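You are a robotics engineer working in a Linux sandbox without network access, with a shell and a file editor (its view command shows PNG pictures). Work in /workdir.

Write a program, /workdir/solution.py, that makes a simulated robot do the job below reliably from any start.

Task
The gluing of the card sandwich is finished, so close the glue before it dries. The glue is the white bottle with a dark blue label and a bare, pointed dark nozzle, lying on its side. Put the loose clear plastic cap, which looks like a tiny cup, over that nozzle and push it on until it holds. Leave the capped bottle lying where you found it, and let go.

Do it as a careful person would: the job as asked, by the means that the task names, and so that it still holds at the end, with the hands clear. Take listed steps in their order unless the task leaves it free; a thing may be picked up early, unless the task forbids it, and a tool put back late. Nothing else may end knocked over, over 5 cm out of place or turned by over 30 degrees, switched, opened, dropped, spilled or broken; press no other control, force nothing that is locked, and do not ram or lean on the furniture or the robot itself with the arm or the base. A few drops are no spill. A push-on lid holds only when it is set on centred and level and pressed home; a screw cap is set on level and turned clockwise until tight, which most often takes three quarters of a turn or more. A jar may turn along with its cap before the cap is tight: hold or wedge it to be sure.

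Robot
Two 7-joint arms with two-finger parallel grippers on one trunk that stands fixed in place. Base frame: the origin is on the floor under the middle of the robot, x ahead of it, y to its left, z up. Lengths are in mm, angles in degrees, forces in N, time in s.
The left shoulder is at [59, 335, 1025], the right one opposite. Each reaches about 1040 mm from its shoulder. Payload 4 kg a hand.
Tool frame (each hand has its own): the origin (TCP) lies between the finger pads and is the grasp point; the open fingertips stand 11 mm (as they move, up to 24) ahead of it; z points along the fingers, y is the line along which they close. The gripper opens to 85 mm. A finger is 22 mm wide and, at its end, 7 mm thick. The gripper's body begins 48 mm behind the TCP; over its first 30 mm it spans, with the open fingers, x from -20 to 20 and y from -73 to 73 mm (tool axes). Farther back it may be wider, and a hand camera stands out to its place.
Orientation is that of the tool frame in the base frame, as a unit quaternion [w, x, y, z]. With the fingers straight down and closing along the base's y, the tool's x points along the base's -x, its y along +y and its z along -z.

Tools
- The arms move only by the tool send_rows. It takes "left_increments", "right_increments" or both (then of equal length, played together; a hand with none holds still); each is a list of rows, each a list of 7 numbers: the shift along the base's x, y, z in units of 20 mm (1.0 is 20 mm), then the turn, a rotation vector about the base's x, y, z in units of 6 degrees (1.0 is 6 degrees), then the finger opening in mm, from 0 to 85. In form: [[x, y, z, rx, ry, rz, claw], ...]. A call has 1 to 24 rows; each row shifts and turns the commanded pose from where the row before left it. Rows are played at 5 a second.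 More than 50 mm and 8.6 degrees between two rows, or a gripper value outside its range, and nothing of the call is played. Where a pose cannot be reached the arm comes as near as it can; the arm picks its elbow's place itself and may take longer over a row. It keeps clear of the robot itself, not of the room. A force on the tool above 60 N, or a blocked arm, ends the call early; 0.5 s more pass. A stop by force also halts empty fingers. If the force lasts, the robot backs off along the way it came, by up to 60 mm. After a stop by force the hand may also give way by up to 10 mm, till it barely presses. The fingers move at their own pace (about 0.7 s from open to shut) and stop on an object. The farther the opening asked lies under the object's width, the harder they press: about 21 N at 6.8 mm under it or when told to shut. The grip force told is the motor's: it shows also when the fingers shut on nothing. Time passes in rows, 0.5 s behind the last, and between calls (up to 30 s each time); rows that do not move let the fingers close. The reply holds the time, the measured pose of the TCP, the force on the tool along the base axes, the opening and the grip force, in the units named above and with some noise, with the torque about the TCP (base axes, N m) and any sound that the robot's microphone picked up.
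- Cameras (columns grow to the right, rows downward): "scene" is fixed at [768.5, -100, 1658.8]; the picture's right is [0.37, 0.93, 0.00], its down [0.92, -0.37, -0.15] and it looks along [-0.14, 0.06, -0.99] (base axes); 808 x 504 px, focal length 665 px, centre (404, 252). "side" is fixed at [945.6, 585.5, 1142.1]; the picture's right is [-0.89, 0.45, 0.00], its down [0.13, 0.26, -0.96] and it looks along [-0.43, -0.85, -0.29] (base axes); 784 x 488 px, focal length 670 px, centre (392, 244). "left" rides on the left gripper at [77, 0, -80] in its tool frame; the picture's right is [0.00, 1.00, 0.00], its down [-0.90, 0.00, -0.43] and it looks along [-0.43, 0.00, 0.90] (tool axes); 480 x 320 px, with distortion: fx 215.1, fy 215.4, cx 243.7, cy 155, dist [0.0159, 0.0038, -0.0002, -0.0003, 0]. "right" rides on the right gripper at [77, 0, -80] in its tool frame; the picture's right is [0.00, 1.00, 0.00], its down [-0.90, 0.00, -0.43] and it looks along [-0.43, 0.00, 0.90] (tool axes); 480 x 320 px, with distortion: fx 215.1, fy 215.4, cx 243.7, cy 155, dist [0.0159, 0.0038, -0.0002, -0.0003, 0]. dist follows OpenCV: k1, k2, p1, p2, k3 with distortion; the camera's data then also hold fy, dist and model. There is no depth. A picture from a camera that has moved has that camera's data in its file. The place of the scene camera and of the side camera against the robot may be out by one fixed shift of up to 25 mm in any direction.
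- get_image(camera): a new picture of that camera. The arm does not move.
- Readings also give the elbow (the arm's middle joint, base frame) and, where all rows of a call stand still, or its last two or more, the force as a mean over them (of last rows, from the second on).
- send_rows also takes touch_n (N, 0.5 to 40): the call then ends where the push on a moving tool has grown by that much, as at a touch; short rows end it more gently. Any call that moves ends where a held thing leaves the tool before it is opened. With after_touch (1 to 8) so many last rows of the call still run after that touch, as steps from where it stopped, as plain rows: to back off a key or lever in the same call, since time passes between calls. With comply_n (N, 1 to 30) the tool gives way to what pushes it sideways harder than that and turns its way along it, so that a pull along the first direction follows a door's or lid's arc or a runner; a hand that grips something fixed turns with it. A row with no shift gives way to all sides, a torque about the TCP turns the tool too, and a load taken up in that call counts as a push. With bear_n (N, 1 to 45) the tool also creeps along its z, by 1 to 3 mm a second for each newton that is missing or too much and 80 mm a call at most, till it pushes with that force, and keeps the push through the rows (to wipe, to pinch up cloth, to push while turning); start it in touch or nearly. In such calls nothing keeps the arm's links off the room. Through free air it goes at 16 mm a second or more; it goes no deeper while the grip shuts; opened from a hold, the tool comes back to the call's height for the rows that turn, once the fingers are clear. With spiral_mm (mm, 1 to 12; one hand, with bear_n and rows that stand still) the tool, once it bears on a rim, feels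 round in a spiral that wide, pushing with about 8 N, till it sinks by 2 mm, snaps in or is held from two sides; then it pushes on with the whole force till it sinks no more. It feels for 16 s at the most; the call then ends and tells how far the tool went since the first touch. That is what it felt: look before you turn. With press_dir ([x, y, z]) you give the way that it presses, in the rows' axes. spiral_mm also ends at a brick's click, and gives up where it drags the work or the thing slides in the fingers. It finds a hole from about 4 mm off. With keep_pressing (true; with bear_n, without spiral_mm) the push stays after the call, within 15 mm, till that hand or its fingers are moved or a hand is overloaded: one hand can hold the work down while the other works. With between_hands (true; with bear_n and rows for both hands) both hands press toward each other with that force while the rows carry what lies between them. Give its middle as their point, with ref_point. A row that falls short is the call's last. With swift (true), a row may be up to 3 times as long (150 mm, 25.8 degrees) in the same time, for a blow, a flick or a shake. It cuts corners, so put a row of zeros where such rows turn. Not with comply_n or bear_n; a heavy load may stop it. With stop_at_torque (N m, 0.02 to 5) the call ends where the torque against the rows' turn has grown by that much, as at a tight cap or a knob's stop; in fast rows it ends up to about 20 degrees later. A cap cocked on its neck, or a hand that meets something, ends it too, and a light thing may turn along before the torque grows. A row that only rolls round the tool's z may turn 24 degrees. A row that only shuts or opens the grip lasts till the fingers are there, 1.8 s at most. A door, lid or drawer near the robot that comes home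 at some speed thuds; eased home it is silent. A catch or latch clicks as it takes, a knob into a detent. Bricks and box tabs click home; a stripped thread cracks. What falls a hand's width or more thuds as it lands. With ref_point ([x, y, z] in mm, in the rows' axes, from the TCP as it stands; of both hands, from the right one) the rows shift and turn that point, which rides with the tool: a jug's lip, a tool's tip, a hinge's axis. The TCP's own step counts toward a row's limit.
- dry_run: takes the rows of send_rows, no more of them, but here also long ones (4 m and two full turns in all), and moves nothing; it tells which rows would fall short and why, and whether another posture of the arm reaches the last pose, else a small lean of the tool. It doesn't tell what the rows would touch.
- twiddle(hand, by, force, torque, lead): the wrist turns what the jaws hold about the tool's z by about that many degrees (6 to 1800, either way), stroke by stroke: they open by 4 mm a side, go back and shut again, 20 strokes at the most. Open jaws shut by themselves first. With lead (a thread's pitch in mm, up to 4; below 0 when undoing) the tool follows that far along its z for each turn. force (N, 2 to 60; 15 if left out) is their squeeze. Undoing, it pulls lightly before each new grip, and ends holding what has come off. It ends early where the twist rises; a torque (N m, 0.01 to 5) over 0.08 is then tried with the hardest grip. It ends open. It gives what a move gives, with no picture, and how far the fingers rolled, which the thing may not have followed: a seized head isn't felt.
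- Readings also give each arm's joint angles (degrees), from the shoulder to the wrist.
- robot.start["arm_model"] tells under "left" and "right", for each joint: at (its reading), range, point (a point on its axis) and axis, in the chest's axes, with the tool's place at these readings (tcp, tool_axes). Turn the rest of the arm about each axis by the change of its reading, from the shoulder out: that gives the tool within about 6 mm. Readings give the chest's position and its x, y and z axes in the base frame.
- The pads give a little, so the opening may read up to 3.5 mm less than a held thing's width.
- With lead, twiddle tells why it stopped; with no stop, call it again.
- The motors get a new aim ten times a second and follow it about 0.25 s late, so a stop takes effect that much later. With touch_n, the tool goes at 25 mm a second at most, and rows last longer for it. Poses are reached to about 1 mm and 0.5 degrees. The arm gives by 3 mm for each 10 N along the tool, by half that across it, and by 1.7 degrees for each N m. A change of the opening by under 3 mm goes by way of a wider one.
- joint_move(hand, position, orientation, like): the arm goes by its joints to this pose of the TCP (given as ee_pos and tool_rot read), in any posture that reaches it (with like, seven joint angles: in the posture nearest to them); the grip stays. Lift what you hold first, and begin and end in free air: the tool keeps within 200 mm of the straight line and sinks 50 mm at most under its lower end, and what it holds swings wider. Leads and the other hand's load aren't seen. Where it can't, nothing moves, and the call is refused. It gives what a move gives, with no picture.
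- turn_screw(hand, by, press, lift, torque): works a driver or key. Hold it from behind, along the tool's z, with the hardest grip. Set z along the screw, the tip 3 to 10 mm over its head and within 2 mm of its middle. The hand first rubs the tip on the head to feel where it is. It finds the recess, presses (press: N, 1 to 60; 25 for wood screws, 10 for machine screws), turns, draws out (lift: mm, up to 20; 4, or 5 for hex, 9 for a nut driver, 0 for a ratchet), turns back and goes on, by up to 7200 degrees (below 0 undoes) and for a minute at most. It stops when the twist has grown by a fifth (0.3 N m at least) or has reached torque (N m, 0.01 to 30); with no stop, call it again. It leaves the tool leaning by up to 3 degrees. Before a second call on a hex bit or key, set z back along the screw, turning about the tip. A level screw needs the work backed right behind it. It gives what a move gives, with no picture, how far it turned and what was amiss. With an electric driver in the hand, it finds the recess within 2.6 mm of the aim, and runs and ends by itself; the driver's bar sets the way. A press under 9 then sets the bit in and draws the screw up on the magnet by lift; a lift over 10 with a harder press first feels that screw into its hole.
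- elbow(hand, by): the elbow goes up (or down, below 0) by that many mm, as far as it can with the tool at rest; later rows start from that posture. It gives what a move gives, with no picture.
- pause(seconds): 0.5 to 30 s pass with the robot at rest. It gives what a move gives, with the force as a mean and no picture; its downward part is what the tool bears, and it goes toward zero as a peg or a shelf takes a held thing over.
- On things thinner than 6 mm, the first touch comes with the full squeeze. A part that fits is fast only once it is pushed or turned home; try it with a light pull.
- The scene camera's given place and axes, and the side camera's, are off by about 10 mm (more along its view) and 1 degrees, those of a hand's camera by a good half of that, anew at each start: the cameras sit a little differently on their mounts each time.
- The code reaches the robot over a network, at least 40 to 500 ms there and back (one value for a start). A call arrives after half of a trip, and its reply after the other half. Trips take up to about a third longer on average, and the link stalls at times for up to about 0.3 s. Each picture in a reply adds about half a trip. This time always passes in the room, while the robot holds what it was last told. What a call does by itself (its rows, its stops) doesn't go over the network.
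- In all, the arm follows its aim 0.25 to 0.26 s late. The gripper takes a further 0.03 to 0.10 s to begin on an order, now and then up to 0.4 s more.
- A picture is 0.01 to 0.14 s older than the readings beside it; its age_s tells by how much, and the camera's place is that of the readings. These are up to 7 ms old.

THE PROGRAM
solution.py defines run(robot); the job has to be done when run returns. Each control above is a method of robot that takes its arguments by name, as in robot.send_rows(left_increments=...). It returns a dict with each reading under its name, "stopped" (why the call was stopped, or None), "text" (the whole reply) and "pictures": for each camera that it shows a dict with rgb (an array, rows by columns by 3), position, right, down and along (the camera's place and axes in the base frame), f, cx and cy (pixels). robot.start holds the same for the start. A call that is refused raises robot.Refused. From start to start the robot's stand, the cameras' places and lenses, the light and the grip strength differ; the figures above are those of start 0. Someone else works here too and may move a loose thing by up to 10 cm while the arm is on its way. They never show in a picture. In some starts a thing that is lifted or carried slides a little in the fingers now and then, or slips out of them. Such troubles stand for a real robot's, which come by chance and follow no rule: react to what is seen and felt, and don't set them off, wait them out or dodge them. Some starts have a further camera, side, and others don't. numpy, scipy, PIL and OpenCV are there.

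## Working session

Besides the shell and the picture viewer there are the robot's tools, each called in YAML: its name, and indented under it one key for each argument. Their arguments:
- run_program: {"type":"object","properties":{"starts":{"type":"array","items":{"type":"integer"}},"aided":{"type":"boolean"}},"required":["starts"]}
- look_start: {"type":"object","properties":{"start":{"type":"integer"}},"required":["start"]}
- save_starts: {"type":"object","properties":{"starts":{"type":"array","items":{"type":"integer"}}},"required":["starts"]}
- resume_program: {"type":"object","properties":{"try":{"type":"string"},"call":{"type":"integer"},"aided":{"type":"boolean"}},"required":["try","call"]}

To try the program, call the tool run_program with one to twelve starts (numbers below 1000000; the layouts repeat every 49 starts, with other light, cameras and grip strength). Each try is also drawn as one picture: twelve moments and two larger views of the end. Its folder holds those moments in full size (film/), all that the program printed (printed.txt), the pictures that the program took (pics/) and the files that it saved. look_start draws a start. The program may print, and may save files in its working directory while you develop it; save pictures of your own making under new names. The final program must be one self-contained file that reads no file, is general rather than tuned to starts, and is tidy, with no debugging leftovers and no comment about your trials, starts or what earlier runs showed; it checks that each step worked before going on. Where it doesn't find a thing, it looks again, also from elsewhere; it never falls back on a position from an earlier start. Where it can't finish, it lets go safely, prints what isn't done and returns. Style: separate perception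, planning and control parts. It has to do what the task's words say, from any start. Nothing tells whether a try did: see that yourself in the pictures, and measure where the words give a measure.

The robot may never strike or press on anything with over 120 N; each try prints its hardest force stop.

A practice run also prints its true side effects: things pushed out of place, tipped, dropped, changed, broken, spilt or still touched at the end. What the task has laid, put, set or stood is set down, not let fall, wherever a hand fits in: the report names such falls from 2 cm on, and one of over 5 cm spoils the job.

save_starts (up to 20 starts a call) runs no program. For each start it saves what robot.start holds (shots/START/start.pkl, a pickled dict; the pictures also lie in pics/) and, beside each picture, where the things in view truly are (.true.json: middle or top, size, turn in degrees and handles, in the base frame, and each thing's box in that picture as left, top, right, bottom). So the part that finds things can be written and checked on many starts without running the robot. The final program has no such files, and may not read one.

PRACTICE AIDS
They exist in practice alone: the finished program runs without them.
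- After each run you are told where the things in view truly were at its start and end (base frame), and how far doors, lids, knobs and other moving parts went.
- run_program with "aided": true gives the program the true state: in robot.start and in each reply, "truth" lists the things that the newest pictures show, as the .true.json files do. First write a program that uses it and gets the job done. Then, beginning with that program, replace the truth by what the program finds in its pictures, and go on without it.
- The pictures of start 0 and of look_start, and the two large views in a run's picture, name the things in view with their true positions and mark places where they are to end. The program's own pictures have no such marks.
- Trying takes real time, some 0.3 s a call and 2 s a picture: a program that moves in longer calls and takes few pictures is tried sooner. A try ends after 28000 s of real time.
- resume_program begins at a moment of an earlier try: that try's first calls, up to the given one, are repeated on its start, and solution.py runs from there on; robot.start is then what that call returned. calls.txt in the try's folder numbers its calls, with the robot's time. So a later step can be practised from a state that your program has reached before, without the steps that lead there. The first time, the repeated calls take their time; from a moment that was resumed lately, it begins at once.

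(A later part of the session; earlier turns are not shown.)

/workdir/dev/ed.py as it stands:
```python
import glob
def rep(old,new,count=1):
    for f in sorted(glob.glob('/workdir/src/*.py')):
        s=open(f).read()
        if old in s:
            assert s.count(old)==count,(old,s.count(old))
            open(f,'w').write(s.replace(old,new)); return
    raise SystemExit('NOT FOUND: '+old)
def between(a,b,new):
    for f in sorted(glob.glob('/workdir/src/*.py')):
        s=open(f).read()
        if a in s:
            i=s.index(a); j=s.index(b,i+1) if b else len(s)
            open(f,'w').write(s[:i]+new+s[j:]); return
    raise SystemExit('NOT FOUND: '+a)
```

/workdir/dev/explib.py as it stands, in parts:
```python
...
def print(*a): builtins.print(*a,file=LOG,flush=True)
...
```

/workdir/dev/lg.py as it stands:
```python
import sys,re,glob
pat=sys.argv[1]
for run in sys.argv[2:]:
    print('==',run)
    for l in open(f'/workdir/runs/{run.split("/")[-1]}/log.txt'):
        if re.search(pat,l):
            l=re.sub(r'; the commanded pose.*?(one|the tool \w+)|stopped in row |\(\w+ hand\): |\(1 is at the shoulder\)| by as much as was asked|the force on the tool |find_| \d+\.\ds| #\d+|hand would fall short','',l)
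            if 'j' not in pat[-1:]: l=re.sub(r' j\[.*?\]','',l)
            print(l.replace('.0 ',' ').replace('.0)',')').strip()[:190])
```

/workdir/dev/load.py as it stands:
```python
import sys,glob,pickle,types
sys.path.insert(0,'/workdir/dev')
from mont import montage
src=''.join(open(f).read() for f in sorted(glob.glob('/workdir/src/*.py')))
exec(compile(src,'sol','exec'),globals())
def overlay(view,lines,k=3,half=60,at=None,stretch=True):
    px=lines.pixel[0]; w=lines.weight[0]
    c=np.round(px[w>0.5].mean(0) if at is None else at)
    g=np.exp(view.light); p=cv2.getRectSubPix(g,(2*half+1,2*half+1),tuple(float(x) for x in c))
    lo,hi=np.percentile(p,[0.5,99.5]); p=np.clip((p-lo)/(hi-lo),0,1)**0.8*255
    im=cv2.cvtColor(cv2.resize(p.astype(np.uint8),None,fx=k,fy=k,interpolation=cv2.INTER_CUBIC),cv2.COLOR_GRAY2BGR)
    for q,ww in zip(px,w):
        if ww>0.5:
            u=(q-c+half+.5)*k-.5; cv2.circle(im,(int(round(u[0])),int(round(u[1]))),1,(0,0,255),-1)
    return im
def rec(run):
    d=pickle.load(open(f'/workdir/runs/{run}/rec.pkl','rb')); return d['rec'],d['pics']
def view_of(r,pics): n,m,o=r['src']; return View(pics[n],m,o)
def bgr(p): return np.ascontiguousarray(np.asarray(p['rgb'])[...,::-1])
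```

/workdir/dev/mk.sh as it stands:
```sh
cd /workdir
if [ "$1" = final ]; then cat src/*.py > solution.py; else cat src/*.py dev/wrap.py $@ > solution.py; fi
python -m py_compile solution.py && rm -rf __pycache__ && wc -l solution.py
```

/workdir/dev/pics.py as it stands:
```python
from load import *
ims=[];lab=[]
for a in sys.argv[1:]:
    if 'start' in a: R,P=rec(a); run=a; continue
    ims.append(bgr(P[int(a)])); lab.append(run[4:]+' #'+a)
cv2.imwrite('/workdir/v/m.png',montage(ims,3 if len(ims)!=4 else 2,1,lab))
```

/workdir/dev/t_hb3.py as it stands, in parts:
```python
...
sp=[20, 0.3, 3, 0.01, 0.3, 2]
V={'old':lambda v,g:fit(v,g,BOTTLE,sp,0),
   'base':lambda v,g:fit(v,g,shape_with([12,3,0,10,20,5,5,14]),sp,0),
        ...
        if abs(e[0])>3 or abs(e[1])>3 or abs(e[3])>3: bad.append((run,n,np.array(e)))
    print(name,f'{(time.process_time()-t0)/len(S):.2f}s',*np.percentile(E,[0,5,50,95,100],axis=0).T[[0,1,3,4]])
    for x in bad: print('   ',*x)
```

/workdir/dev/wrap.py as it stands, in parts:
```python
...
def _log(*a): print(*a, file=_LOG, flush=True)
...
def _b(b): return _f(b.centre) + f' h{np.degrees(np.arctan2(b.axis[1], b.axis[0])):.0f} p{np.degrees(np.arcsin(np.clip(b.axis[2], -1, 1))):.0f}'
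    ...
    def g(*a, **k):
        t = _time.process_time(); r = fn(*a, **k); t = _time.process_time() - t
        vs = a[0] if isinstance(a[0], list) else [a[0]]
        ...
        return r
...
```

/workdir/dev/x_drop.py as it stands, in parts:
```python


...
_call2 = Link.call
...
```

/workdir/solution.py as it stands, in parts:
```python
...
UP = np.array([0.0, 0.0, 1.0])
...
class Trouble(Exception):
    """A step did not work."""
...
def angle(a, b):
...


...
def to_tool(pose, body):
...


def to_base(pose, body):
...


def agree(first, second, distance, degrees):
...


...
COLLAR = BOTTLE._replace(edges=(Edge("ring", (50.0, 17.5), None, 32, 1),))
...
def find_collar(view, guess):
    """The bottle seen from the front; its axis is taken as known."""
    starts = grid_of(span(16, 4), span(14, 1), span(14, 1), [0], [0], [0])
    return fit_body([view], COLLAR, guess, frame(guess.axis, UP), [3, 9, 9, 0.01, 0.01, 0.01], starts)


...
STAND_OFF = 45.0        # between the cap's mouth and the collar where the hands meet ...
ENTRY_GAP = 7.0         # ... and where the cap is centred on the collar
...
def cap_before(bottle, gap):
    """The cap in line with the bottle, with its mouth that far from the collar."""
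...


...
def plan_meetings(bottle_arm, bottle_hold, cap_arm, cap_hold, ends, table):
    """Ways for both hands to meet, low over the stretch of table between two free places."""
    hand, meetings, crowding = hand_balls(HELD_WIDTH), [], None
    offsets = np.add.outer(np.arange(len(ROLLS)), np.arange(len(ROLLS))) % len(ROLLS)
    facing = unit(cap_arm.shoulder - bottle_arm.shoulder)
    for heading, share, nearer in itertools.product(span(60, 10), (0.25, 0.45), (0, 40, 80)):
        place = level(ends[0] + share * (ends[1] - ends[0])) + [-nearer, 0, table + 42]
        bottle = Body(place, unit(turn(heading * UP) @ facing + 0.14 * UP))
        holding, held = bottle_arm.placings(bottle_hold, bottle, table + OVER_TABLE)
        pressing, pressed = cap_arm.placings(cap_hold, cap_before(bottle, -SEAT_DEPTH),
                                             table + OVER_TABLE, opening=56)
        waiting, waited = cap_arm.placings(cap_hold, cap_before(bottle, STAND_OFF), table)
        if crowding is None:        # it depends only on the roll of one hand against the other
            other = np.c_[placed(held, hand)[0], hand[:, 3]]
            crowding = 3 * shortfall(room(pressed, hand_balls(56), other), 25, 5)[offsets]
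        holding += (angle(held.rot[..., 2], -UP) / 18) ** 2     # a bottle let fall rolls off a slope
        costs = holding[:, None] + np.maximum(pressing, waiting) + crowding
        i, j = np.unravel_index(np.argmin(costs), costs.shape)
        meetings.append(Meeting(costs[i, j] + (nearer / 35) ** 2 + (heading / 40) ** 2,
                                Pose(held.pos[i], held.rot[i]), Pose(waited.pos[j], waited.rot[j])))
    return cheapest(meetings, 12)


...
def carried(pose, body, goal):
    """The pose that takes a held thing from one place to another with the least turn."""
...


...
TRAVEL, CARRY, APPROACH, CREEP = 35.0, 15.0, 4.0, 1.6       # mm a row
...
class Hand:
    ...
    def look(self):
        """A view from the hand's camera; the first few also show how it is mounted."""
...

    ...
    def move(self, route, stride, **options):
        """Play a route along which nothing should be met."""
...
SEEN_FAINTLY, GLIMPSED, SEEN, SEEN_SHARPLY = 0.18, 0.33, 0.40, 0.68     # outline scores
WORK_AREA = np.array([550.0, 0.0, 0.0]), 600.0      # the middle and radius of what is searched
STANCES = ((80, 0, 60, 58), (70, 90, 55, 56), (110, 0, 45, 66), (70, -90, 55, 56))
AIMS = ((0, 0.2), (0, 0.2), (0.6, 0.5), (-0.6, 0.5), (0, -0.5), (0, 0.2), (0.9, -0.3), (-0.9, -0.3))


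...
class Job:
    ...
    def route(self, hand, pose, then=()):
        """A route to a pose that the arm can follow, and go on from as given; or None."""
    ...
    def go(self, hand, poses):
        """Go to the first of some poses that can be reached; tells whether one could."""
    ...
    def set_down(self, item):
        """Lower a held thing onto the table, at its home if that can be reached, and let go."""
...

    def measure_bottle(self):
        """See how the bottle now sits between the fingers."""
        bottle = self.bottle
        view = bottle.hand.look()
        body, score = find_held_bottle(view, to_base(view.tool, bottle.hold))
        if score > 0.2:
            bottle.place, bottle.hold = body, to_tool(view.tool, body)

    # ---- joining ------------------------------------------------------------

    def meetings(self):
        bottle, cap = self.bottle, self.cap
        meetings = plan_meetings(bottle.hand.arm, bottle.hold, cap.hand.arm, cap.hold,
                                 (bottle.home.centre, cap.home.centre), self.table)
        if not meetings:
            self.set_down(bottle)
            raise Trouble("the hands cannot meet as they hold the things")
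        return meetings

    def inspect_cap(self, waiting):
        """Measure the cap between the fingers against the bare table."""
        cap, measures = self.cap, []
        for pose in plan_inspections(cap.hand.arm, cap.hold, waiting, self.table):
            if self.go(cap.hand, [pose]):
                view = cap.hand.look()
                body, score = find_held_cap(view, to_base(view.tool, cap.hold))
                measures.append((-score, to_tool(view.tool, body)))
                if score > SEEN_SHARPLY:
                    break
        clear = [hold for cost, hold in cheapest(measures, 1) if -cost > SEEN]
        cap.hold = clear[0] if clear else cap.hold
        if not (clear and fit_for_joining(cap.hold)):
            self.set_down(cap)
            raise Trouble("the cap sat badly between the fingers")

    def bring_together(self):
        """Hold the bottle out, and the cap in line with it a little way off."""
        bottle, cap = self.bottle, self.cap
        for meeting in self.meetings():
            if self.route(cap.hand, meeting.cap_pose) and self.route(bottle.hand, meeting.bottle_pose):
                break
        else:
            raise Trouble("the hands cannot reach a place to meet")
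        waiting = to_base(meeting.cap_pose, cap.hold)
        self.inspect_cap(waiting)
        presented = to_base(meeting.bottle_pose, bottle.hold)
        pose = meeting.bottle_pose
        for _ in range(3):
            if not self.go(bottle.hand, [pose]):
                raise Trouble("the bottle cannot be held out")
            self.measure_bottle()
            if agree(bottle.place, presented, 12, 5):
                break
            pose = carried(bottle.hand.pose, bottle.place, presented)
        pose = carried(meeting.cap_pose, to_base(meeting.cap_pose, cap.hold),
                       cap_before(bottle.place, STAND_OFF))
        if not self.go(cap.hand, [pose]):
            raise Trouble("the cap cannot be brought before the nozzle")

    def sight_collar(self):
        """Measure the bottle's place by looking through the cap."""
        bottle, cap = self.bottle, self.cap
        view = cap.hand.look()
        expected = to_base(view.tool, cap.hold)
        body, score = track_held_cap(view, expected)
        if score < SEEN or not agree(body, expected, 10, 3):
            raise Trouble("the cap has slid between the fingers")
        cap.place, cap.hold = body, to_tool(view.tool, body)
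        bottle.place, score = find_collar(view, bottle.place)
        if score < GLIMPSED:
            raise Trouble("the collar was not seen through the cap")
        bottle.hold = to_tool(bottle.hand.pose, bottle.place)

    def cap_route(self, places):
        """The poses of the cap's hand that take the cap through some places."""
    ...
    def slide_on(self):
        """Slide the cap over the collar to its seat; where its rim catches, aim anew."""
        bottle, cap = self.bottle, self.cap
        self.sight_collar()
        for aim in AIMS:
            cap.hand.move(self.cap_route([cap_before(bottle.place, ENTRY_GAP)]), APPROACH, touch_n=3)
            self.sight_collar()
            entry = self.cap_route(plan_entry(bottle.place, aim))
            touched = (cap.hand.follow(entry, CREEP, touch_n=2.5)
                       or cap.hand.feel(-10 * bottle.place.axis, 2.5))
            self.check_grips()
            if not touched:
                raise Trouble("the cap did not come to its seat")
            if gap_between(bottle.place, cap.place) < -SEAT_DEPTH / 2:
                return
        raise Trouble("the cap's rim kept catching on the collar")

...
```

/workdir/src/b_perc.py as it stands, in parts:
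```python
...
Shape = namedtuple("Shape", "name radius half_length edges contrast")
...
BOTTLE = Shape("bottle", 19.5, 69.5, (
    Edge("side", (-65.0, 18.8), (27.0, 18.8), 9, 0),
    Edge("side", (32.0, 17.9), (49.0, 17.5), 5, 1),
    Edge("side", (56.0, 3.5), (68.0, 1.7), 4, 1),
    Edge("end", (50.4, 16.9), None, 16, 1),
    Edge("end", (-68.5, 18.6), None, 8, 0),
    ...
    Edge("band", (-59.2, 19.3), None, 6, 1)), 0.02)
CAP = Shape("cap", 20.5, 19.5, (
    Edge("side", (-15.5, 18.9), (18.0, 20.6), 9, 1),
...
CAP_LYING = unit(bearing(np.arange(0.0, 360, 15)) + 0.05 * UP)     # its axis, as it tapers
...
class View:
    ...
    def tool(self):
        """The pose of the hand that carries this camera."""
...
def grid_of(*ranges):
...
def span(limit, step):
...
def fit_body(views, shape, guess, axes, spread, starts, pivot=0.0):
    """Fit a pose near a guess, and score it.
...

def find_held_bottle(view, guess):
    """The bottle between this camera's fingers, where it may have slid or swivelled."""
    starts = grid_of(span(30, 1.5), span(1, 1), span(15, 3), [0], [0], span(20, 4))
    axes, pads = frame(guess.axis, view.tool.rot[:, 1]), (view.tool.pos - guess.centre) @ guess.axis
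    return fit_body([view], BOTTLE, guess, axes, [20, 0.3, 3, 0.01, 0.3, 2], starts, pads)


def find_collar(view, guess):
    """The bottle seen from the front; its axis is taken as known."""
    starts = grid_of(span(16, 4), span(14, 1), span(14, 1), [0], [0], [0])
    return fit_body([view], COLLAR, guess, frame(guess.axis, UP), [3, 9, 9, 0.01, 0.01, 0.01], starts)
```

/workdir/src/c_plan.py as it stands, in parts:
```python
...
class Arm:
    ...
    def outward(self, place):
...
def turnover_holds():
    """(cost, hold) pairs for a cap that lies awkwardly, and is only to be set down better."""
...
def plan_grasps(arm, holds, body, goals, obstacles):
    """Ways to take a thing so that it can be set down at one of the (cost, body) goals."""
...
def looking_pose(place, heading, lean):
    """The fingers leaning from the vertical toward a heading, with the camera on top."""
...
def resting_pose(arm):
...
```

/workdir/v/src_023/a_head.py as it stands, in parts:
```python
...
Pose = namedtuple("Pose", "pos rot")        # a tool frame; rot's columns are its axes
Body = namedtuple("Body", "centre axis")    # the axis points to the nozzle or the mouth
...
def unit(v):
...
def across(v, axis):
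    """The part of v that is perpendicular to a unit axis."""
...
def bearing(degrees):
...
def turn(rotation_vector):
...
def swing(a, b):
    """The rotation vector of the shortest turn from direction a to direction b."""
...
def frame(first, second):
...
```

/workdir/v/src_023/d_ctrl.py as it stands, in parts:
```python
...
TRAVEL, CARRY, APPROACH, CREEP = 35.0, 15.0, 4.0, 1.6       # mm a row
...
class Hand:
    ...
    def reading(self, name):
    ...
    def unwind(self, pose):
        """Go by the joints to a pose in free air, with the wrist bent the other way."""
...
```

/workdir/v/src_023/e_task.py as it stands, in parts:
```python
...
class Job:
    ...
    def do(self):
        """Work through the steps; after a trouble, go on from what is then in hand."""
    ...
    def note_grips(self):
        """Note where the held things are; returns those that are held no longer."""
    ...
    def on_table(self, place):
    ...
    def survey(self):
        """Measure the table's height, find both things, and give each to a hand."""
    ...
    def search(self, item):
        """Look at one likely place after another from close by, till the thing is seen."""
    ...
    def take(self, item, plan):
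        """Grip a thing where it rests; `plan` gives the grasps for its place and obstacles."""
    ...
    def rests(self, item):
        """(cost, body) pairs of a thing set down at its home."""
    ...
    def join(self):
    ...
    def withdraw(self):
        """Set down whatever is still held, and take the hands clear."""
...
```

```bash
cd /workdir && PYTHONPATH=dev python - <<'E'
from ed import *
rep('''CAP = Shape("cap",''','''HELD_BOTTLE = BOTTLE._replace(edges=tuple(      # from close by, the base tells most
    edge._replace(points=points)
    for edge, points in zip(BOTTLE.edges, (12, 3, 0, 10, 20, 5, 5, 14)) if points))
CAP = Shape("cap",''')
between('def find_held_bottle','def find_collar','''def find_held_bottle(view, guess):
    """The bottle between this camera's fingers, where it may have slid, sunk or swivelled."""
    axes = frame(guess.axis, view.tool.rot[:, 1])
    pads = (view.tool.pos - guess.centre) @ guess.axis
    fits = [fit_body([view], HELD_BOTTLE, guess, axes, [20, 0.3, 3, 0.01, 0.3, 2],
                     grid_of(span(30, 1.5), span(1, 1), [sunk], [0], [0], span(20, 2)), pads)
            for sunk in span(12, 3)]
    return max(fits, key=lambda sighting: sighting.score)


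''')
E
sed -i "s/^V={'old'/V={'new':find_held_bottle,'old'/; s/np.percentile(E,\[0,5,50,95,100\]/np.percentile(E,[0,2,5,50,95,98,100]/" dev/t_hb3.py; OMP_NUM_THREADS=1 python dev/t_hb3.py new; python dev/pics.py 018_start15 173 176 192; cp v/m.png v/m1.png;  python dev/pics.py 023_start33 163; python dev/lg.py '.' runs/023_start33 | grep -v ' dry ' | awk '$1>=150 && $1<=200' | cut -c1-170
```

```text
104
new 0.71s [-9.5 -1.6 -1.4 -0.5  0.3  0.7  1.6] [-2.1 -1.5 -0.9  0.1  1.2  1.9 14.2] [-15.8  -2.7  -2.5  -0.1   0.8   1.    1. ] [25.  54.3 55.7 64.3 69.9 70.7 73.9]
    023_start33 163 [ -9.5  14.2  -7.7 -15.8  25. ]
151 t217 bring_together>inspect_cap L n5 (838 118.4 819.3) F(-0.4 0.3 0.1) ask32 w39.7 g25.4 og5.5
152 held_cap (843.2 106.6 808.9) h-101 p-32 0.86 slid(1.9 0 0) 0.6 T(842 106 809) y-43 t58
154 t221 join>bring_together R n14 (809 -110.3 806.8) F(0.9 -0.4 -0.6) ask37.3 w38.7 g3.4 og24.3  13 the held thing left the tool
154 plan_meetings 6.2 (847.8 -84.7 802.5) h80 p8 zb(0.3 0.6 -0.8) zc(0.4 -0.8 -0.5)
159 t223 bring_together>inspect_cap L n4 (877.7 119.8 821.6) F(0.6 0.7 -0.1) ask32 w39.7 g25.1 og3.4
160 held_cap (882.6 107.6 811.4) h-100 p-31 0.77 slid(-0 0 0) 0.1 T(882 107 812) y-48 t58
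162 t225 join>bring_together R n4 (840.6 -107.6 810.3) F(0 0.1 -1.2) ask37.3 w38.1 g2.4 og25.5
163 held_bottle (845.3 -91.6 800.6) h80 p8 0.24 slid(-8.5 -0.4 0.2) 0.5 T(857 -79 782) y159 t94
166 t229 join>bring_together L n24 (874 99.3 824) F(-0.3 -0.2 1.3) ask32 w32.3 g0.5 og3.1  14 the held thing left the tool
167 t231 search>draw_back L n3 (873.7 99.4 823.7) F(-0.2 1.2 -0.3) ask50 w49.9 g0 og2.8
168 t233 search>draw_back L n9 (822.2 170.9 883.1) F(-0.6 0.3 0.3) ask50 w49.9 g0 og2.2
169 t235 search>draw_back L n3 (822.3 170.8 883.1) F(0.2 0 0.7) ask85 w85.2 g0.2 og2.4
171 t237 examine>make_room R n7 (839.3 -169.5 810.3) F(-0.2 0.2 -1.2) ask37.3 w38.1 g2.3 og0.1
173 t239 search>examine L n7 (803.3 113.5 840.8) F(0.2 -0.7 0.5) ask85 w85.2 g0 og2.2
174 mount (-2.7 4 6.4 0 -0.1 0.3)
174 resting cap (873.2 73.8 779.7) h-77 p-90 0.81 next 0.46 0.45 T(873 73 779) y-107 t0
174 plan_grasps 0.5 o64 z(0.6 -0.2 -0.8) (-1.3 0 13.5) h180 p50
176 t244 reach_over>hover_over L n4 (830.2 90.6 838.8) F(1.4 0.1 -0.1) ask85 w85.2 g0.1 og1
176 plan_grasps 0.5 o64 z(0.6 -0.2 -0.8) (-1.3 0 13.5) h180 p50
178 t246 reach_over>hover_over L n2 (827 89.7 838.9) F(-0.7 -0.4 -0.8) ask85 w85.2 g0.1 og0
179 resting cap (872.7 74 781.1) h-87 p-90 0.68 next 0.32 0.31 T(873 73 779) y-107 t0
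180 t248 fetch_cap>take L n3 (827 89.7 838.6) F(0.2 -0.4 0.2) ask64 w63.9 g0 og0.1
181 t252 fetch_cap>take L n17 (865.4 76.6 791.3) F(0.4 0.4 0) ask64 w63.9 g0 og0.7 4
182 t254 fetch_cap>take L n3 (865.4 76.6 791.6) F(-0.1 0.1 -0.5) ask32 w40.1 g31.8 og0.1
183 t256 search>draw_back R n3 (839.3 -169.2 811) F(-0.3 0.2 -0.6) ask50 w50 g0 og32.1
184 t258 search>draw_back R n7 (813.8 -213.8 870.7) F(-0.2 2 0) ask50 w50 g0 og32.3
185 t260 search>draw_back R n3 (813.9 -213.5 870.7) F(-0.1 -0.6 0.5) ask85 w85.2 g0.1 og32.3
187 t262 search>examine R n11 (768.9 -172.2 841.6) F(1 0.2 0.1) ask85 w85.2 g0.1 og32.1
188 resting bottle (854.5 -140.8 780.1) h73 p-0 0.69 next 0.31 0.28 T(855 -140 779) y163 t90
190 t266 hover_over>make_room L n6 (864.7 119.1 792.1) F(-0.1 -0.4 0) ask32 w40.1 g32.3 og0.1
190 plan_grasps 5.8 o64 z(0.4 -0.1 -0.9) (-17 0 17) h180 p0
192 t272 reach_over>hover_over R n24 (821.7 -148.4 842.6) F(-0.2 -0.5 0.3) ask85 w85.2 g0.1 og32.9
193 t272 reach_over>hover_over R n1 (821.5 -148.1 842.9) F(0.3 0 0.5) ask85 w85.2 g0.2 og32.1
194 resting bottle (854.4 -140.8 778.8) h73 p-0 0.50 next 0.22 0.22 T(855 -140 779) y163 t90
195 t275 fetch_bottle>take R n3 (821.5 -148.1 842.8) F(-0.4 -0.5 -0.6) ask64 w64.3 g0.1 og32.2
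196 t279 fetch_bottle>take R n15 (843.1 -156.1 793.4) F(-0.1 0.3 -0.5) ask64 w64.2 g0.2 og32 4
197 t280 fetch_bottle>take R n3 (843.1 -156.2 794.2) F(0.9 0.5 1.8) ask37.3 w39.5 g5.7 og32.5
198 plan_meetings 3.1 (847.8 -84.7 802) h90 p8 zb(0.4 0.1 -0.9) zc(0.5 -0.7 -0.6)
```

View /workdir/v/m1.png

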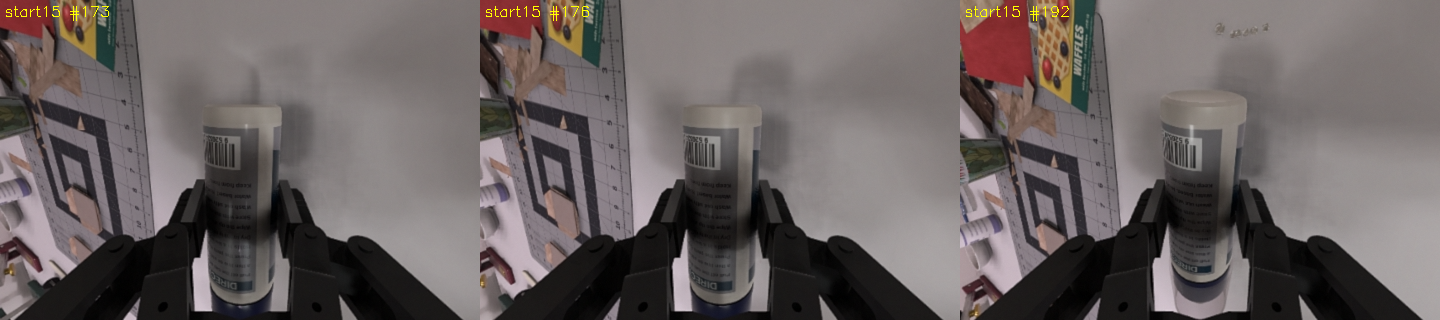

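```bash
cd /workdir && ls runs/018_start15 && python dev/lg.py 'take R n3|join R|!!|press_home|RAKE|rake' runs/018_start15 | grep -v ' dry ' | cut -c1-150
```

```text
calls.txt
film
film.png
log.txt
pics
printed.txt
rec.pkl
solution.py
== runs/018_start15
26 t78 fetch_bottle>take R n3 (821.8 -154.1 842.7) F(-0.5 -0.2 0.3) ask64 w64.2 g0 og26.9
28 t84 fetch_bottle>take R n3 (840.5 -149.1 795.5) F(-0.3 -0.1 0.8) ask37.3 w39.3 g5.7 og26.2
!! DROP right join>bring_together
!! join>bring_together the right hand was stopped: dropped
!! bring_together>check_grips the bottle is not between the fingers
68 t130 reach_over>rake R n5 (997.9 -161 833.2) F(0 0.9 0.6) ask85 w84.6 g0.1 og26.6
69 t132 reach_over>rake R n3 (997.8 -161 833.2) F(0.2 -0.7 0.1) ask4 w3.9 g0.1 og26.7
70 t134 reach_over>rake R n9 (998.5 -160.4 802.9) F(0.5 0.8 -0.7) ask4 w3.9 g0.1 og26.5 2
71 t139 reach_over>rake R n19 (930.1 -160.8 823.6) F(-0.6 -0.2 -0.5) ask4 w3.9 g0.1 og26.7 3
72 t140 reach_over>rake R n4 (930.5 -160.2 852.4) F(-0.5 0.3 -1.2) ask4 w3.9 g0.1 og26.5
80 t153 reach_over>rake R n5 (968.7 -161 832.1) F(-0.6 1 -0.1) ask85 w85.4 g0 og26.5
81 t155 reach_over>rake R n3 (968.7 -161.3 832.3) F(0.1 0 0.5) ask4 w4.5 g0.1 og26.2
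82 t158 reach_over>rake R n9 (967.8 -160.5 802) F(-0.1 0.1 0.2) ask4 w4.5 g0.2 og26.4 2
83 t162 reach_over>rake R n19 (899.9 -158.1 822.6) F(0.1 -0.2 1.9) ask4 w4 g0.2 og26.3 3
84 t164 reach_over>rake R n4 (898.4 -159 851.8) F(-0.5 -0.1 0.4) ask4 w4.3 g0 og25.8
94 t180 fetch_bottle>take R n3 (877.5 -151.6 842) F(0.2 0.3 -0.6) ask64 w64.1 g0 og26.4
96 t185 fetch_bottle>take R n3 (899 -144.9 795.2) F(0.8 -0.1 1.2) ask37.3 w39.6 g5.9 og26.7
!! DROP right join>bring_together
!! join>bring_together the right hand was stopped: dropped
!! bring_together>check_grips the bottle is not between the fingers
128 t208 reach_over>rake R n7 (946.6 -163.8 832.8) F(0.4 -0.1 -0.5) ask85 w85.2 g0.1 og26.6
129 t210 reach_over>rake R n3 (946.6 -164.3 833.2) F(0.4 -0.2 -1.3) ask4 w3.3 g0 og26.5
130 t213 reach_over>rake R n9 (946.5 -169.7 803.8) F(-0.4 -0.7 0) ask4 w3.3 g0.1 og26.2 2
131 t218 reach_over>rake R n19 (879.2 -153.1 824.2) F(0.2 -0.3 0.3) ask4 w3.3 g0.1 og26.2 3
132 t219 reach_over>rake R n4 (878.8 -154 854) F(-0.3 -0.1 -0.5) ask4 w3.3 g0.1 og26.4
142 t235 fetch_bottle>take R n3 (866.1 -147.3 843.8) F(-0.1 -1 0.1) ask64 w64 g0.1 og26.4
144 t240 fetch_bottle>take R n3 (887 -138.7 795.7) F(-0.2 1 0) ask37.3 w39.2 g4.3 og26.4
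146 t243 fetch_bottle>take R n3 (887 -138.7 795.7) F(0.7 0.3 1.1) ask37 w39.2 g4.1 og26.3
148 t245 fetch_bottle>take R n3 (887 -138.7 795.7) F(0 -0.6 -1) ask36.8 w39.2 g9.3 og26.6
150 t248 fetch_bottle>take R n3 (887 -138.7 795.7) F(0.1 0.3 -0.2) ask37.3 w39.2 g6.8 og25.9
152 t250 fetch_bottle>take R n3 (887 -138.7 795.7) F(-0.6 -0.4 0) ask37.6 w39.2 g6.8 og26.1
154 t252 fetch_bottle>take R n3 (887 -138.7 795.7) F(-0.4 0.3 -0.4) ask37.7 w39.2 g7.1 og26.6
156 t255 fetch_bottle>take R n3 (887 -138.7 795.7) F(0.1 0.3 -0.9) ask37.9 w39.2 g7.1 og26.8
183 t286 join R n3 (842.4 -89.9 816.1) F(-0.1 -0.1 -2) ask34.6 w38.9 g15.9 og25.1
184 t289 join>press_home L n12 (837 -19.9 812.3) F(0.8 -0.1 -1.3) ask32 w39.6 g25.1 og15.8 13 11 changed
185 t292 join>press_home L n15 (849.8 -49.2 802.3) F(1.1 -0.4 -0.6) ask32 w39.6 g26.9 og16.8 18 14 changed snap
186 t294 join>press_home L n17 (848.7 -45.8 803.2) F(-0.1 -0.9 0.4) ask32 w39.6 g26.4 og15.3 3 5 changed
```

```bash
cd /workdir && python - <<'E'
import glob,re
for f in sorted(glob.glob('runs/0[12]*/log.txt')):
    if int(f[5:8])<14: continue
    seq=[];out=[]
    for l in open(f):
        m=re.search(r'fetch_bottle>take R n3 .*ask([\d.]+) w([\d.]+) g([\d.]+) og([\d.]+)',l)
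        if m:
            a=float(m[1])
            if a>45:
                if seq: out.append(seq)
                seq=[]
            elif a>33: seq.append(f'{a}:{m[3]}'); og=m[4]
    out.append(seq)
    o=[' '.join(s) for s in out if len(s)>1]
    if o: print(f[5:-8],og,' | '.join(o))
E
```

```text
014_start0 20.3 37.3:3.7 36.9:3.3 36.5:3.3 36.1:8.3 36.5:6.5
014_start12 17.6 37.3:4.0 37.0:3.8 36.7:3.8 36.4:3.5 36.0:6.3
014_start14 24.3 37.3:4.6 37.1:4.2 36.8:4.2 36.5:3.9 36.2:6.8 36.4:7.3 36.7:6.6
014_start16 29.0 37.3:6.9 37.5:6.5
014_start9 31.8 37.3:4.6 37.1:4.8 36.9:4.4 36.7:4.7 36.6:4.6 36.4:9.1 36.9:6.5
017_start0 20.1 37.3:3.7 36.9:3.6 36.6:5.7 | 37.3:3.6 36.9:6.7
017_start14 24.4 37.3:3.9 37.0:4.2 36.7:7.4 37.0:7.1 37.2:4.8 37.0:5.2
018_start0 18.6 37.3:3.8 37.0:3.4 36.6:6.4 | 37.3:2.5 36.8:6.0
018_start1 28.9 37.3:4.3 37.1:4.4 36.9:8.0 37.3:6.0
018_start15 26.8 37.3:4.3 37.0:4.1 36.8:9.3 37.3:6.8 37.6:6.8 37.7:7.1 37.9:7.1
018_start2 21.0 37.3:3.6 37.0:3.0 36.6:8.1 36.9:8.0 37.3:4.8 37.1:4.5 36.9:6.5
018_start3 36.6 37.3:6.3 37.5:6.3 37.6:6.1
022_start1 28.6 37.3:4.6 37.1:5.1
022_start18 39.9 37.3:7.2 37.5:7.2 37.7:7.6 37.9:6.5
022_start19 32.6 37.3:7.0 37.5:7.3 37.8:7.2 38.0:6.7 38.2:6.8 38.4:3.0 38.0:3.4 | 37.3:6.9 37.5:7.0 37.6:7.1 37.9:4.9
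022_start20 17.6 37.3:3.8 36.9:3.3 36.6:3.9 36.2:3.7 35.9:6.6 | 37.3:4.0 37.0:4.1 36.8:4.3 36.5:4.8 36.3:6.1
022_start21 24.0 37.3:4.3 37.1:4.6 36.9:4.2 36.6:4.0 36.4:6.9 36.6:7.0 36.9:7.2
022_start22 21.3 37.3:3.4 37.0:3.7 36.7:4.1 36.4:3.9 36.2:7.4 36.5:7.0 36.7:5.6 | 37.3:3.4 37.0:3.7 36.6:3.3 36.3:3.1 35.9:7.4 36.2:7.7 36.5:7.4
022_start23 27.8 37.3:4.1 37.1:5.0 | 37.3:4.5 37.1:4.2 36.8:8.4 37.3:8.6 37.7:3.4 37.3:6.4
023_start30 26.3 37.3:3.8 37.0:4.3 36.8:7.6 37.1:6.9 37.4:6.0
023_start35 23.2 37.3:4.2 37.1:4.0 36.8:6.7
024_start0 20.3 37.3:3.2 36.9:3.5 36.5:3.7 36.2:8.0 36.6:8.2 37.0:6.1 | 37.3:3.5 36.9:5.8
024_start12 17.6 37.3:3.4 37.0:3.7 36.6:4.1 36.3:3.5 35.9:7.0 36.1:6.5
024_start2 21.5 37.3:3.4 37.0:3.5 36.6:5.7
024_start3 37.1 37.3:7.0 37.5:6.6
```

```bash
cd /workdir && PYTHONPATH=dev python - <<'E'
from ed import *
between('    def measure_bottle','    # ---- joining','''    def measure_bottle(self):
        """See how the bottle now sits between the fingers; tells whether it was made out."""
        bottle = self.bottle
        view = bottle.hand.look()
        body, score = find_held_bottle(view, to_base(view.tool, bottle.hold))
        if score > GLIMPSED:
            bottle.place, bottle.hold = body, to_tool(view.tool, body)
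        return score > GLIMPSED

''')
between('    def bring_together','    def sight_collar','''    def hold_out_bottle(self, pose):
        """Carry the bottle to where the hands meet, and make up for any slip on the way."""
        bottle = self.bottle
        wanted = to_base(pose, bottle.hold)
        for _ in range(3):
            if not self.go(bottle.hand, [pose]):
                raise Trouble("the bottle cannot be held out")
            if not self.measure_bottle():
                self.set_down(bottle)
                raise Trouble("the bottle sat badly between the fingers")
            if agree(bottle.place, wanted, 12, 5):
                return
            pose = carried(bottle.hand.pose, bottle.place, wanted)

    def bring_together(self):
        """Hold the bottle out, and the cap in line with it a little way off."""
        cap, meeting = self.cap, self.choose_meeting()
        self.inspect_cap(to_base(meeting.cap_pose, cap.hold))
        self.hold_out_bottle(meeting.bottle_pose)
        pose = carried(meeting.cap_pose, to_base(meeting.cap_pose, cap.hold),
                       cap_before(self.bottle.place, STAND_OFF))
        if not self.go(cap.hand, [pose]):
            raise Trouble("the cap cannot be brought before the nozzle")

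''')
between('    def meetings','    def inspect_cap','''    def choose_meeting(self):
        """The best meeting that both hands can reach; without one, the bottle is let go."""
        bottle, cap = self.bottle, self.cap
        for meeting in plan_meetings(bottle.hand.arm, bottle.hold, cap.hand.arm, cap.hold,
                                     (bottle.home.centre, cap.home.centre), self.table):
            if (self.route(cap.hand, meeting.cap_pose)
                    and self.route(bottle.hand, meeting.bottle_pose)):
                return meeting
        self.set_down(bottle)
        raise Trouble("the hands cannot meet as they hold the things")

''')
rep('''STANCES = ((80, 0, 60, 58), (70, 90, 55, 56), (110, 0, 45, 66), (70, -90, 55, 56))
AIMS = ((0, 0.2), (0, 0.2), (0.6, 0.5), (-0.6, 0.5), (0, -0.5), (0, 0.2), (0.9, -0.3), (-0.9, -0.3))
''','''# Where a hand stands for one close look after another: (back, aside, over, lean).
STANCES = ((80, 0, 60, 58), (70, 90, 55, 56), (110, 0, 45, 66), (70, -90, 55, 56))
# Where the cap is aimed each time it is offered to the collar: (above, beside) its centre.
AIMS = ((0, 0.2), (0, 0.2), (0.6, 0.5), (-0.6, 0.5), (0, -0.5), (0, 0.2), (0.9, -0.3), (-0.9, -0.3))
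''')
rep('''    return fit_body([view], COLLAR, guess, frame(guess.axis, UP), [3, 9, 9, 0.01, 0.01, 0.01], starts)''','''    spread = [3, 9, 9, 0.01, 0.01, 0.01]
    return fit_body([view], COLLAR, guess, frame(guess.axis, UP), spread, starts)''')
rep('''            cap.hand.move(self.cap_route([cap_before(bottle.place, ENTRY_GAP)]), APPROACH, touch_n=3)
''','''            approach = self.cap_route([cap_before(bottle.place, ENTRY_GAP)])
            cap.hand.move(approach, APPROACH, touch_n=3)
''')
rep('''        holding += (angle(held.rot[..., 2], -UP) / 18) ** 2     # a bottle let fall rolls off a slope''','''        holding += (angle(held.rot[..., 2], -UP) / 18) ** 2     # slanted pads send a slip rolling''')
E
sh dev/mk.sh final; awk 'length>100{print FILENAME": "FNR": "length}' solution.py; python -m pyflakes solution.py 2>&1 | head; python -m pycodestyle --max-line-length=100 solution.py 2>&1 | head
python - <<'E'
import ast,re
s=open('/workdir/solution.py').read()
names=set()
for n in ast.walk(ast.parse(s)):
    if isinstance(n,(ast.FunctionDef,ast.ClassDef)): names.add(n.name)
    if isinstance(n,ast.Name) and isinstance(n.ctx,ast.Store): names.add(n.id)
    if isinstance(n,ast.Attribute) and isinstance(n.ctx,ast.Store): names.add(n.attr)
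print([n for n in names if len(re.findall(r'\b'+n+r'\b',s))<2])
E
cat dev/x_lay.py
```

```text
1458 solution.py
python3.13: No module named pyflakes
python3.13: No module named pycodestyle
[]


def _run(robot):
    """Put the cap on and near the mat in several ways and take pictures of it."""
    job = Job(robot); job.survey(); cap = job.cap; hand = cap.hand; arm = hand.arm
    rng = np.random.default_rng(int(_time.time() * 1000) % 99991)
    job.go(job.bottle.hand, [resting_pose(job.bottle.hand.arm)])
    known = [None]
    real = globals()['find_resting']
    def true_body():
        t = _TRUTH['cap']; ax = unit(bearing(t['yaw'] + 90.0)) if 60 < t['tilt'] < 120 else UP * np.sign(t['tilt'] - 90)
        if abs(ax[2]) < .5: ax = unit(ax * np.sign(ax @ known[0]) + 0.05 * UP)
        return Body(np.array(t['centre']), ax)
    globals()['find_resting'] = lambda *a: real(*a) if known[0] is None else [(true_body(), 0.9)]
    table = job.table
    for k in range(4):
        try:
            place = level((cap.home or cap.place).centre) + [rng.uniform(95, 185), rng.uniform(-200, 60), 781.0]
            goals = [(rng.uniform(0, 12) + 6 * a[0] + 10 * j, Body(place - [25 * j, 0, 0], a)) for a in CAP_LYING for j in range(3)]
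            if k in (1, 2) and known[0][2] < .5: goals += [(-25, Body(place, UP))]
            if k == 3: goals += [(-15, Body(place, -UP))]
            holds = [(0.0, Body(13 * TOOL_Z, turn(lean * TOOL_Y) @ TOOL_Z)) for lean in range(0, 360, 15)]
            if not cap.hold:
                job.take(cap, lambda b, o: plan_grasps(arm, holds, b, goals, o))
            job.set_down(cap, goals)
            known[0] = cap.place.axis
            _log('LAID', _b(cap.place))
            views = {}
            for j, pose in enumerate(plan_lookouts(arm)):
                if job.go(hand, [pose]): views[f'far{j}'] = hand.look().src
            c = true_body().centre + level(rng.normal(0, 6, 3)); out = arm.outward(c); side = np.cross(UP, out)
            for j, (back, over, lean, aside) in enumerate(((80, 60, 58, 0), (70, 55, 56, 90), (15, 70, 46, 60), (15, 70, 46, -60), (70, 55, 56, -90), (110, 45, 66, 0), (30, 50, 48, 0))):
                if job.go(hand, [looking_pose(c + over * UP - back * out + aside * side, out, lean + more) for more in (0, 6, 12)]): views[f'near{j}'] = hand.look().src
            cap.place = true_body(); cap.untouched = True
            _log('LIES', _b(cap.place))
            _REC.append(dict(fn='set', views=views, table=table, centre=cap.place.centre, axis=cap.place.axis))
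        except Trouble:
            job.note_grips()
    job.withdraw()
```

```bash
cd /workdir && cat > dev/x_unw.py <<'E'


def _run(robot):
    job = Job(robot); job.survey()
    for hand in job.hands:
        for sign in (1, -1):
            job.go(hand, [looking_pose(np.array([720, 0, 880.]) + 200 * hand.arm.aside, bearing(0.0), 20)])
            # wind the wrist by swinging the fingers round a cone
            try:
                for k in range(16):
                    p = hand.pose
                    fore = unit(p.pos - hand.arm.hand * p.rot[:, 2] - hand.reading('elbow'))
                    z = turn(sign * 25 * fore) @ unit(fore + 0.45 * unit(across(p.rot[:, 2], fore)))
                    hand.move([Pose(p.pos, turn(swing(p.rot[:, 2], z)) @ p.rot)], TRAVEL)
                    if hand.wound: break
            except Trouble: pass
            before = hand.reading('joint angles')
            r = job.unwind(hand)
            print(hand.side, sign, before, r, hand.reading('joint angles'), hand.pose.pos)
        job.go(hand, [resting_pose(hand.arm)])
E
sh dev/mk.sh dev/x_unw.py
```

```text
1543 solution.py
```

run_program:
  starts: [1]
  aided: true

```text
start 1: the program ran to its end; ended at 200 s after 79 calls; force stops 0; side effects: none; picture: runs/025_start1/film.png
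truly, at the start (base frame, mm): glue bottle middle [741.0, -213.0, 779.0], turned 155.0 degrees; clear glue cap middle [770.0, 100.0, 779.0], turned -90.0 degrees
truly, at the end (base frame, mm): glue bottle middle [741.0, -213.0, 780.0], turned 155.0 degrees; clear glue cap middle [770.0, 100.0, 779.0], turned -90.0 degrees
truly, parts that move: inner tile bottom flap turns from 180 (shut) to 0 (open) degrees: 12.1 at the start, 12.1 to 12.1 on the way, 12.1 at the end; inner tile right flap turns from 180 (shut) to 0 (open) degrees: 28.1 at the start, 28.1 to 28.1 on the way, 28.1 at the end; outer tile bottom flap turns from 180 (shut) to 0 (open) degrees: 10.1 at the start, 10.1 to 10.1 on the way, 10.1 at the end; inner tile left flap turns from 180 (shut) to 0 (open) degrees: 16.1 at the start, 16.1 to 16.1 on the way, 16.1 at the end; outer tile right flap turns from 180 (shut) to 0 (open) degrees: 14.1 at the start, 14.1 to 14.1 on the way, 14.1 at the end; outer tile left flap turns from 180 (shut) to 0 (open) degrees: 9.1 at the start, 9.1 to 9.1 on the way, 9.1 at the end
left 1 [  21.2   39.8   18.3   96.5  116.6  -15.9 -130.8] True [ 58.4  28.4  42.6 118.5 -21.2 -11.8  -6. ] [639.9 159.9 984.9]
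left -1 [ -43.   101.3  -59.4  105.3 -121.    54.2  174.5] True [ 23.3  24.4  -5.  117.2 -61.6 -27.1  43.7] [640.4 160.1 984.6]
right 1 [-50.1 126.1 -82.7  99.2 -98.5  26.6 170. ] True [  1.5  29.2 -35.5 116.4 -66.4 -40.7  55.1] [ 640.  -159.8  984.4]
right -1 [   3.7   42.     0.7   86.5  141.9  -29.1 -118.5] True [ 51.6  26.3  32.8 118.3 -38.  -14.4  13.3] [ 640.3 -159.9  985.1]
```

```bash
cd /workdir && grep -c 'find_resting.* cap .* p90 0.[4-9]' runs/0[12]*/log.txt | grep -v ':0'; cat > dev/x_up.py <<'E'


_run0 = _run
def _run(robot):
    """Stand the cap mouth up first, then do the job."""
    job = Job(robot); job.survey(); cap = job.cap; arm = cap.hand.arm
    real = job.rests
    job.rests = lambda item: [(angle(a, UP + 0.3 * -arm.outward(cap.home.centre)) / 3, Body(job.on_table(cap.home.centre), a)) for a in [UP, *CAP_LYING]]
    for k in range(4):
        try:
            job.take(cap, lambda b, o: plan_grasps(arm, turnover_holds(), b, job.rests(cap), o))
            job.set_down(cap); job.search(cap)
            print('laid', _b(cap.place))
            if cap.place.axis[2] > .9: break
        except Trouble: job.note_grips()
    job.rests = real
    _log('!! BEGIN')
    job.do(); job.withdraw(); print('Done' if job.capped and job.returned else 'NOT')
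E
sh dev/mk.sh dev/x_up.py
```

```text
runs/012_start9/log.txt:2
runs/014_start16/log.txt:2
runs/018_start16/log.txt:2
1541 solution.py
```

run_program:
  starts: [4,3]
  aided: true

```text
start 4: the program ran to its end; ended at 357 s after 180 calls; force stops 0; side effects: none; picture: runs/026_start4/film.png
truly, at the start (base frame, mm): glue bottle middle [741.0, -163.0, 779.0], turned 155.0 degrees; clear glue cap middle [770.0, 150.0, 779.0], turned -90.0 degrees
truly, at the end (base frame, mm): glue bottle middle [745.0, -165.0, 780.0], turned 156.0 degrees; clear glue cap middle [723.0, -214.0, 781.0], turned 156.0 degrees
truly, parts that move: inner tile bottom flap turns from 180 (shut) to 0 (open) degrees: 12.1 at the start, 12.1 to 12.1 on the way, 12.1 at the end; inner tile right flap turns from 180 (shut) to 0 (open) degrees: 28.1 at the start, 28.1 to 28.1 on the way, 28.1 at the end; outer tile bottom flap turns from 180 (shut) to 0 (open) degrees: 10.1 at the start, 10.1 to 10.1 on the way, 10.1 at the end; inner tile left flap turns from 180 (shut) to 0 (open) degrees: 16.1 at the start, 16.1 to 16.1 on the way, 16.1 at the end; outer tile right flap turns from 180 (shut) to 0 (open) degrees: 14.1 at the start, 14.1 to 14.1 on the way, 14.1 at the end; outer tile left flap turns from 180 (shut) to 0 (open) degrees: 9.1 at the start, 9.1 to 9.1 on the way, 9.1 at the end; inner tile top flap turns from 180 (shut) to 0 (open) degrees: 34.1 at the start, 34.1 to 34.1 on the way, 34.1 at the end; outer tile top flap turns from 180 (shut) to 0 (open) degrees: 30.1 at the start, 30.1 to 30.1 on the way, 30.1 at the end
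laid (770.7 147.1 782.2) h-88 p3
laid (773.2 147.6 781.7) h166 p3
laid (774.0 150.9 780.5) h-147 p90
Done

start 3: the program ran to its end; ended at 305 s after 177 calls; force stops 0; side effects: none; picture: runs/026_start3/film.png
truly, at the start (base frame, mm): glue bottle middle [841.0, -163.0, 779.0], turned 155.0 degrees; clear glue cap middle [870.0, 150.0, 779.0], turned -90.0 degrees
truly, at the end (base frame, mm): glue bottle middle [846.0, -164.0, 780.0], turned 157.0 degrees; clear glue cap middle [824.0, -213.0, 781.0], turned 156.0 degrees
truly, parts that move: inner tile bottom flap turns from 180 (shut) to 0 (open) degrees: 12.1 at the start, 12.1 to 12.1 on the way, 12.1 at the end; inner tile right flap turns from 180 (shut) to 0 (open) degrees: 28.1 at the start, 28.1 to 28.1 on the way, 28.1 at the end; outer tile bottom flap turns from 180 (shut) to 0 (open) degrees: 10.1 at the start, 10.1 to 10.1 on the way, 10.1 at the end; inner tile left flap turns from 180 (shut) to 0 (open) degrees: 16.1 at the start, 16.1 to 16.1 on the way, 16.1 at the end; outer tile right flap turns from 180 (shut) to 0 (open) degrees: 14.1 at the start, 14.1 to 14.1 on the way, 14.1 at the end; outer tile left flap turns from 180 (shut) to 0 (open) degrees: 9.1 at the start, 9.1 to 9.1 on the way, 9.1 at the end; inner tile top flap turns from 180 (shut) to 0 (open) degrees: 34.1 at the start, 34.1 to 34.1 on the way, 34.1 at the end; outer tile top flap turns from 180 (shut) to 0 (open) degrees: 30.1 at the start, 30.1 to 30.1 on the way, 30.1 at the end
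laid (871.3 148.1 780.3) h-62 p3
laid (867.8 146.6 780.1) h-58 p3
laid (870.6 148.2 779.8) h-60 p3
laid (871.2 151.9 779.5) h-59 p3
Done
```

```bash
cd /workdir && sh dev/mk.sh dev/x_drop.py
```

```text
1540 solution.py
```

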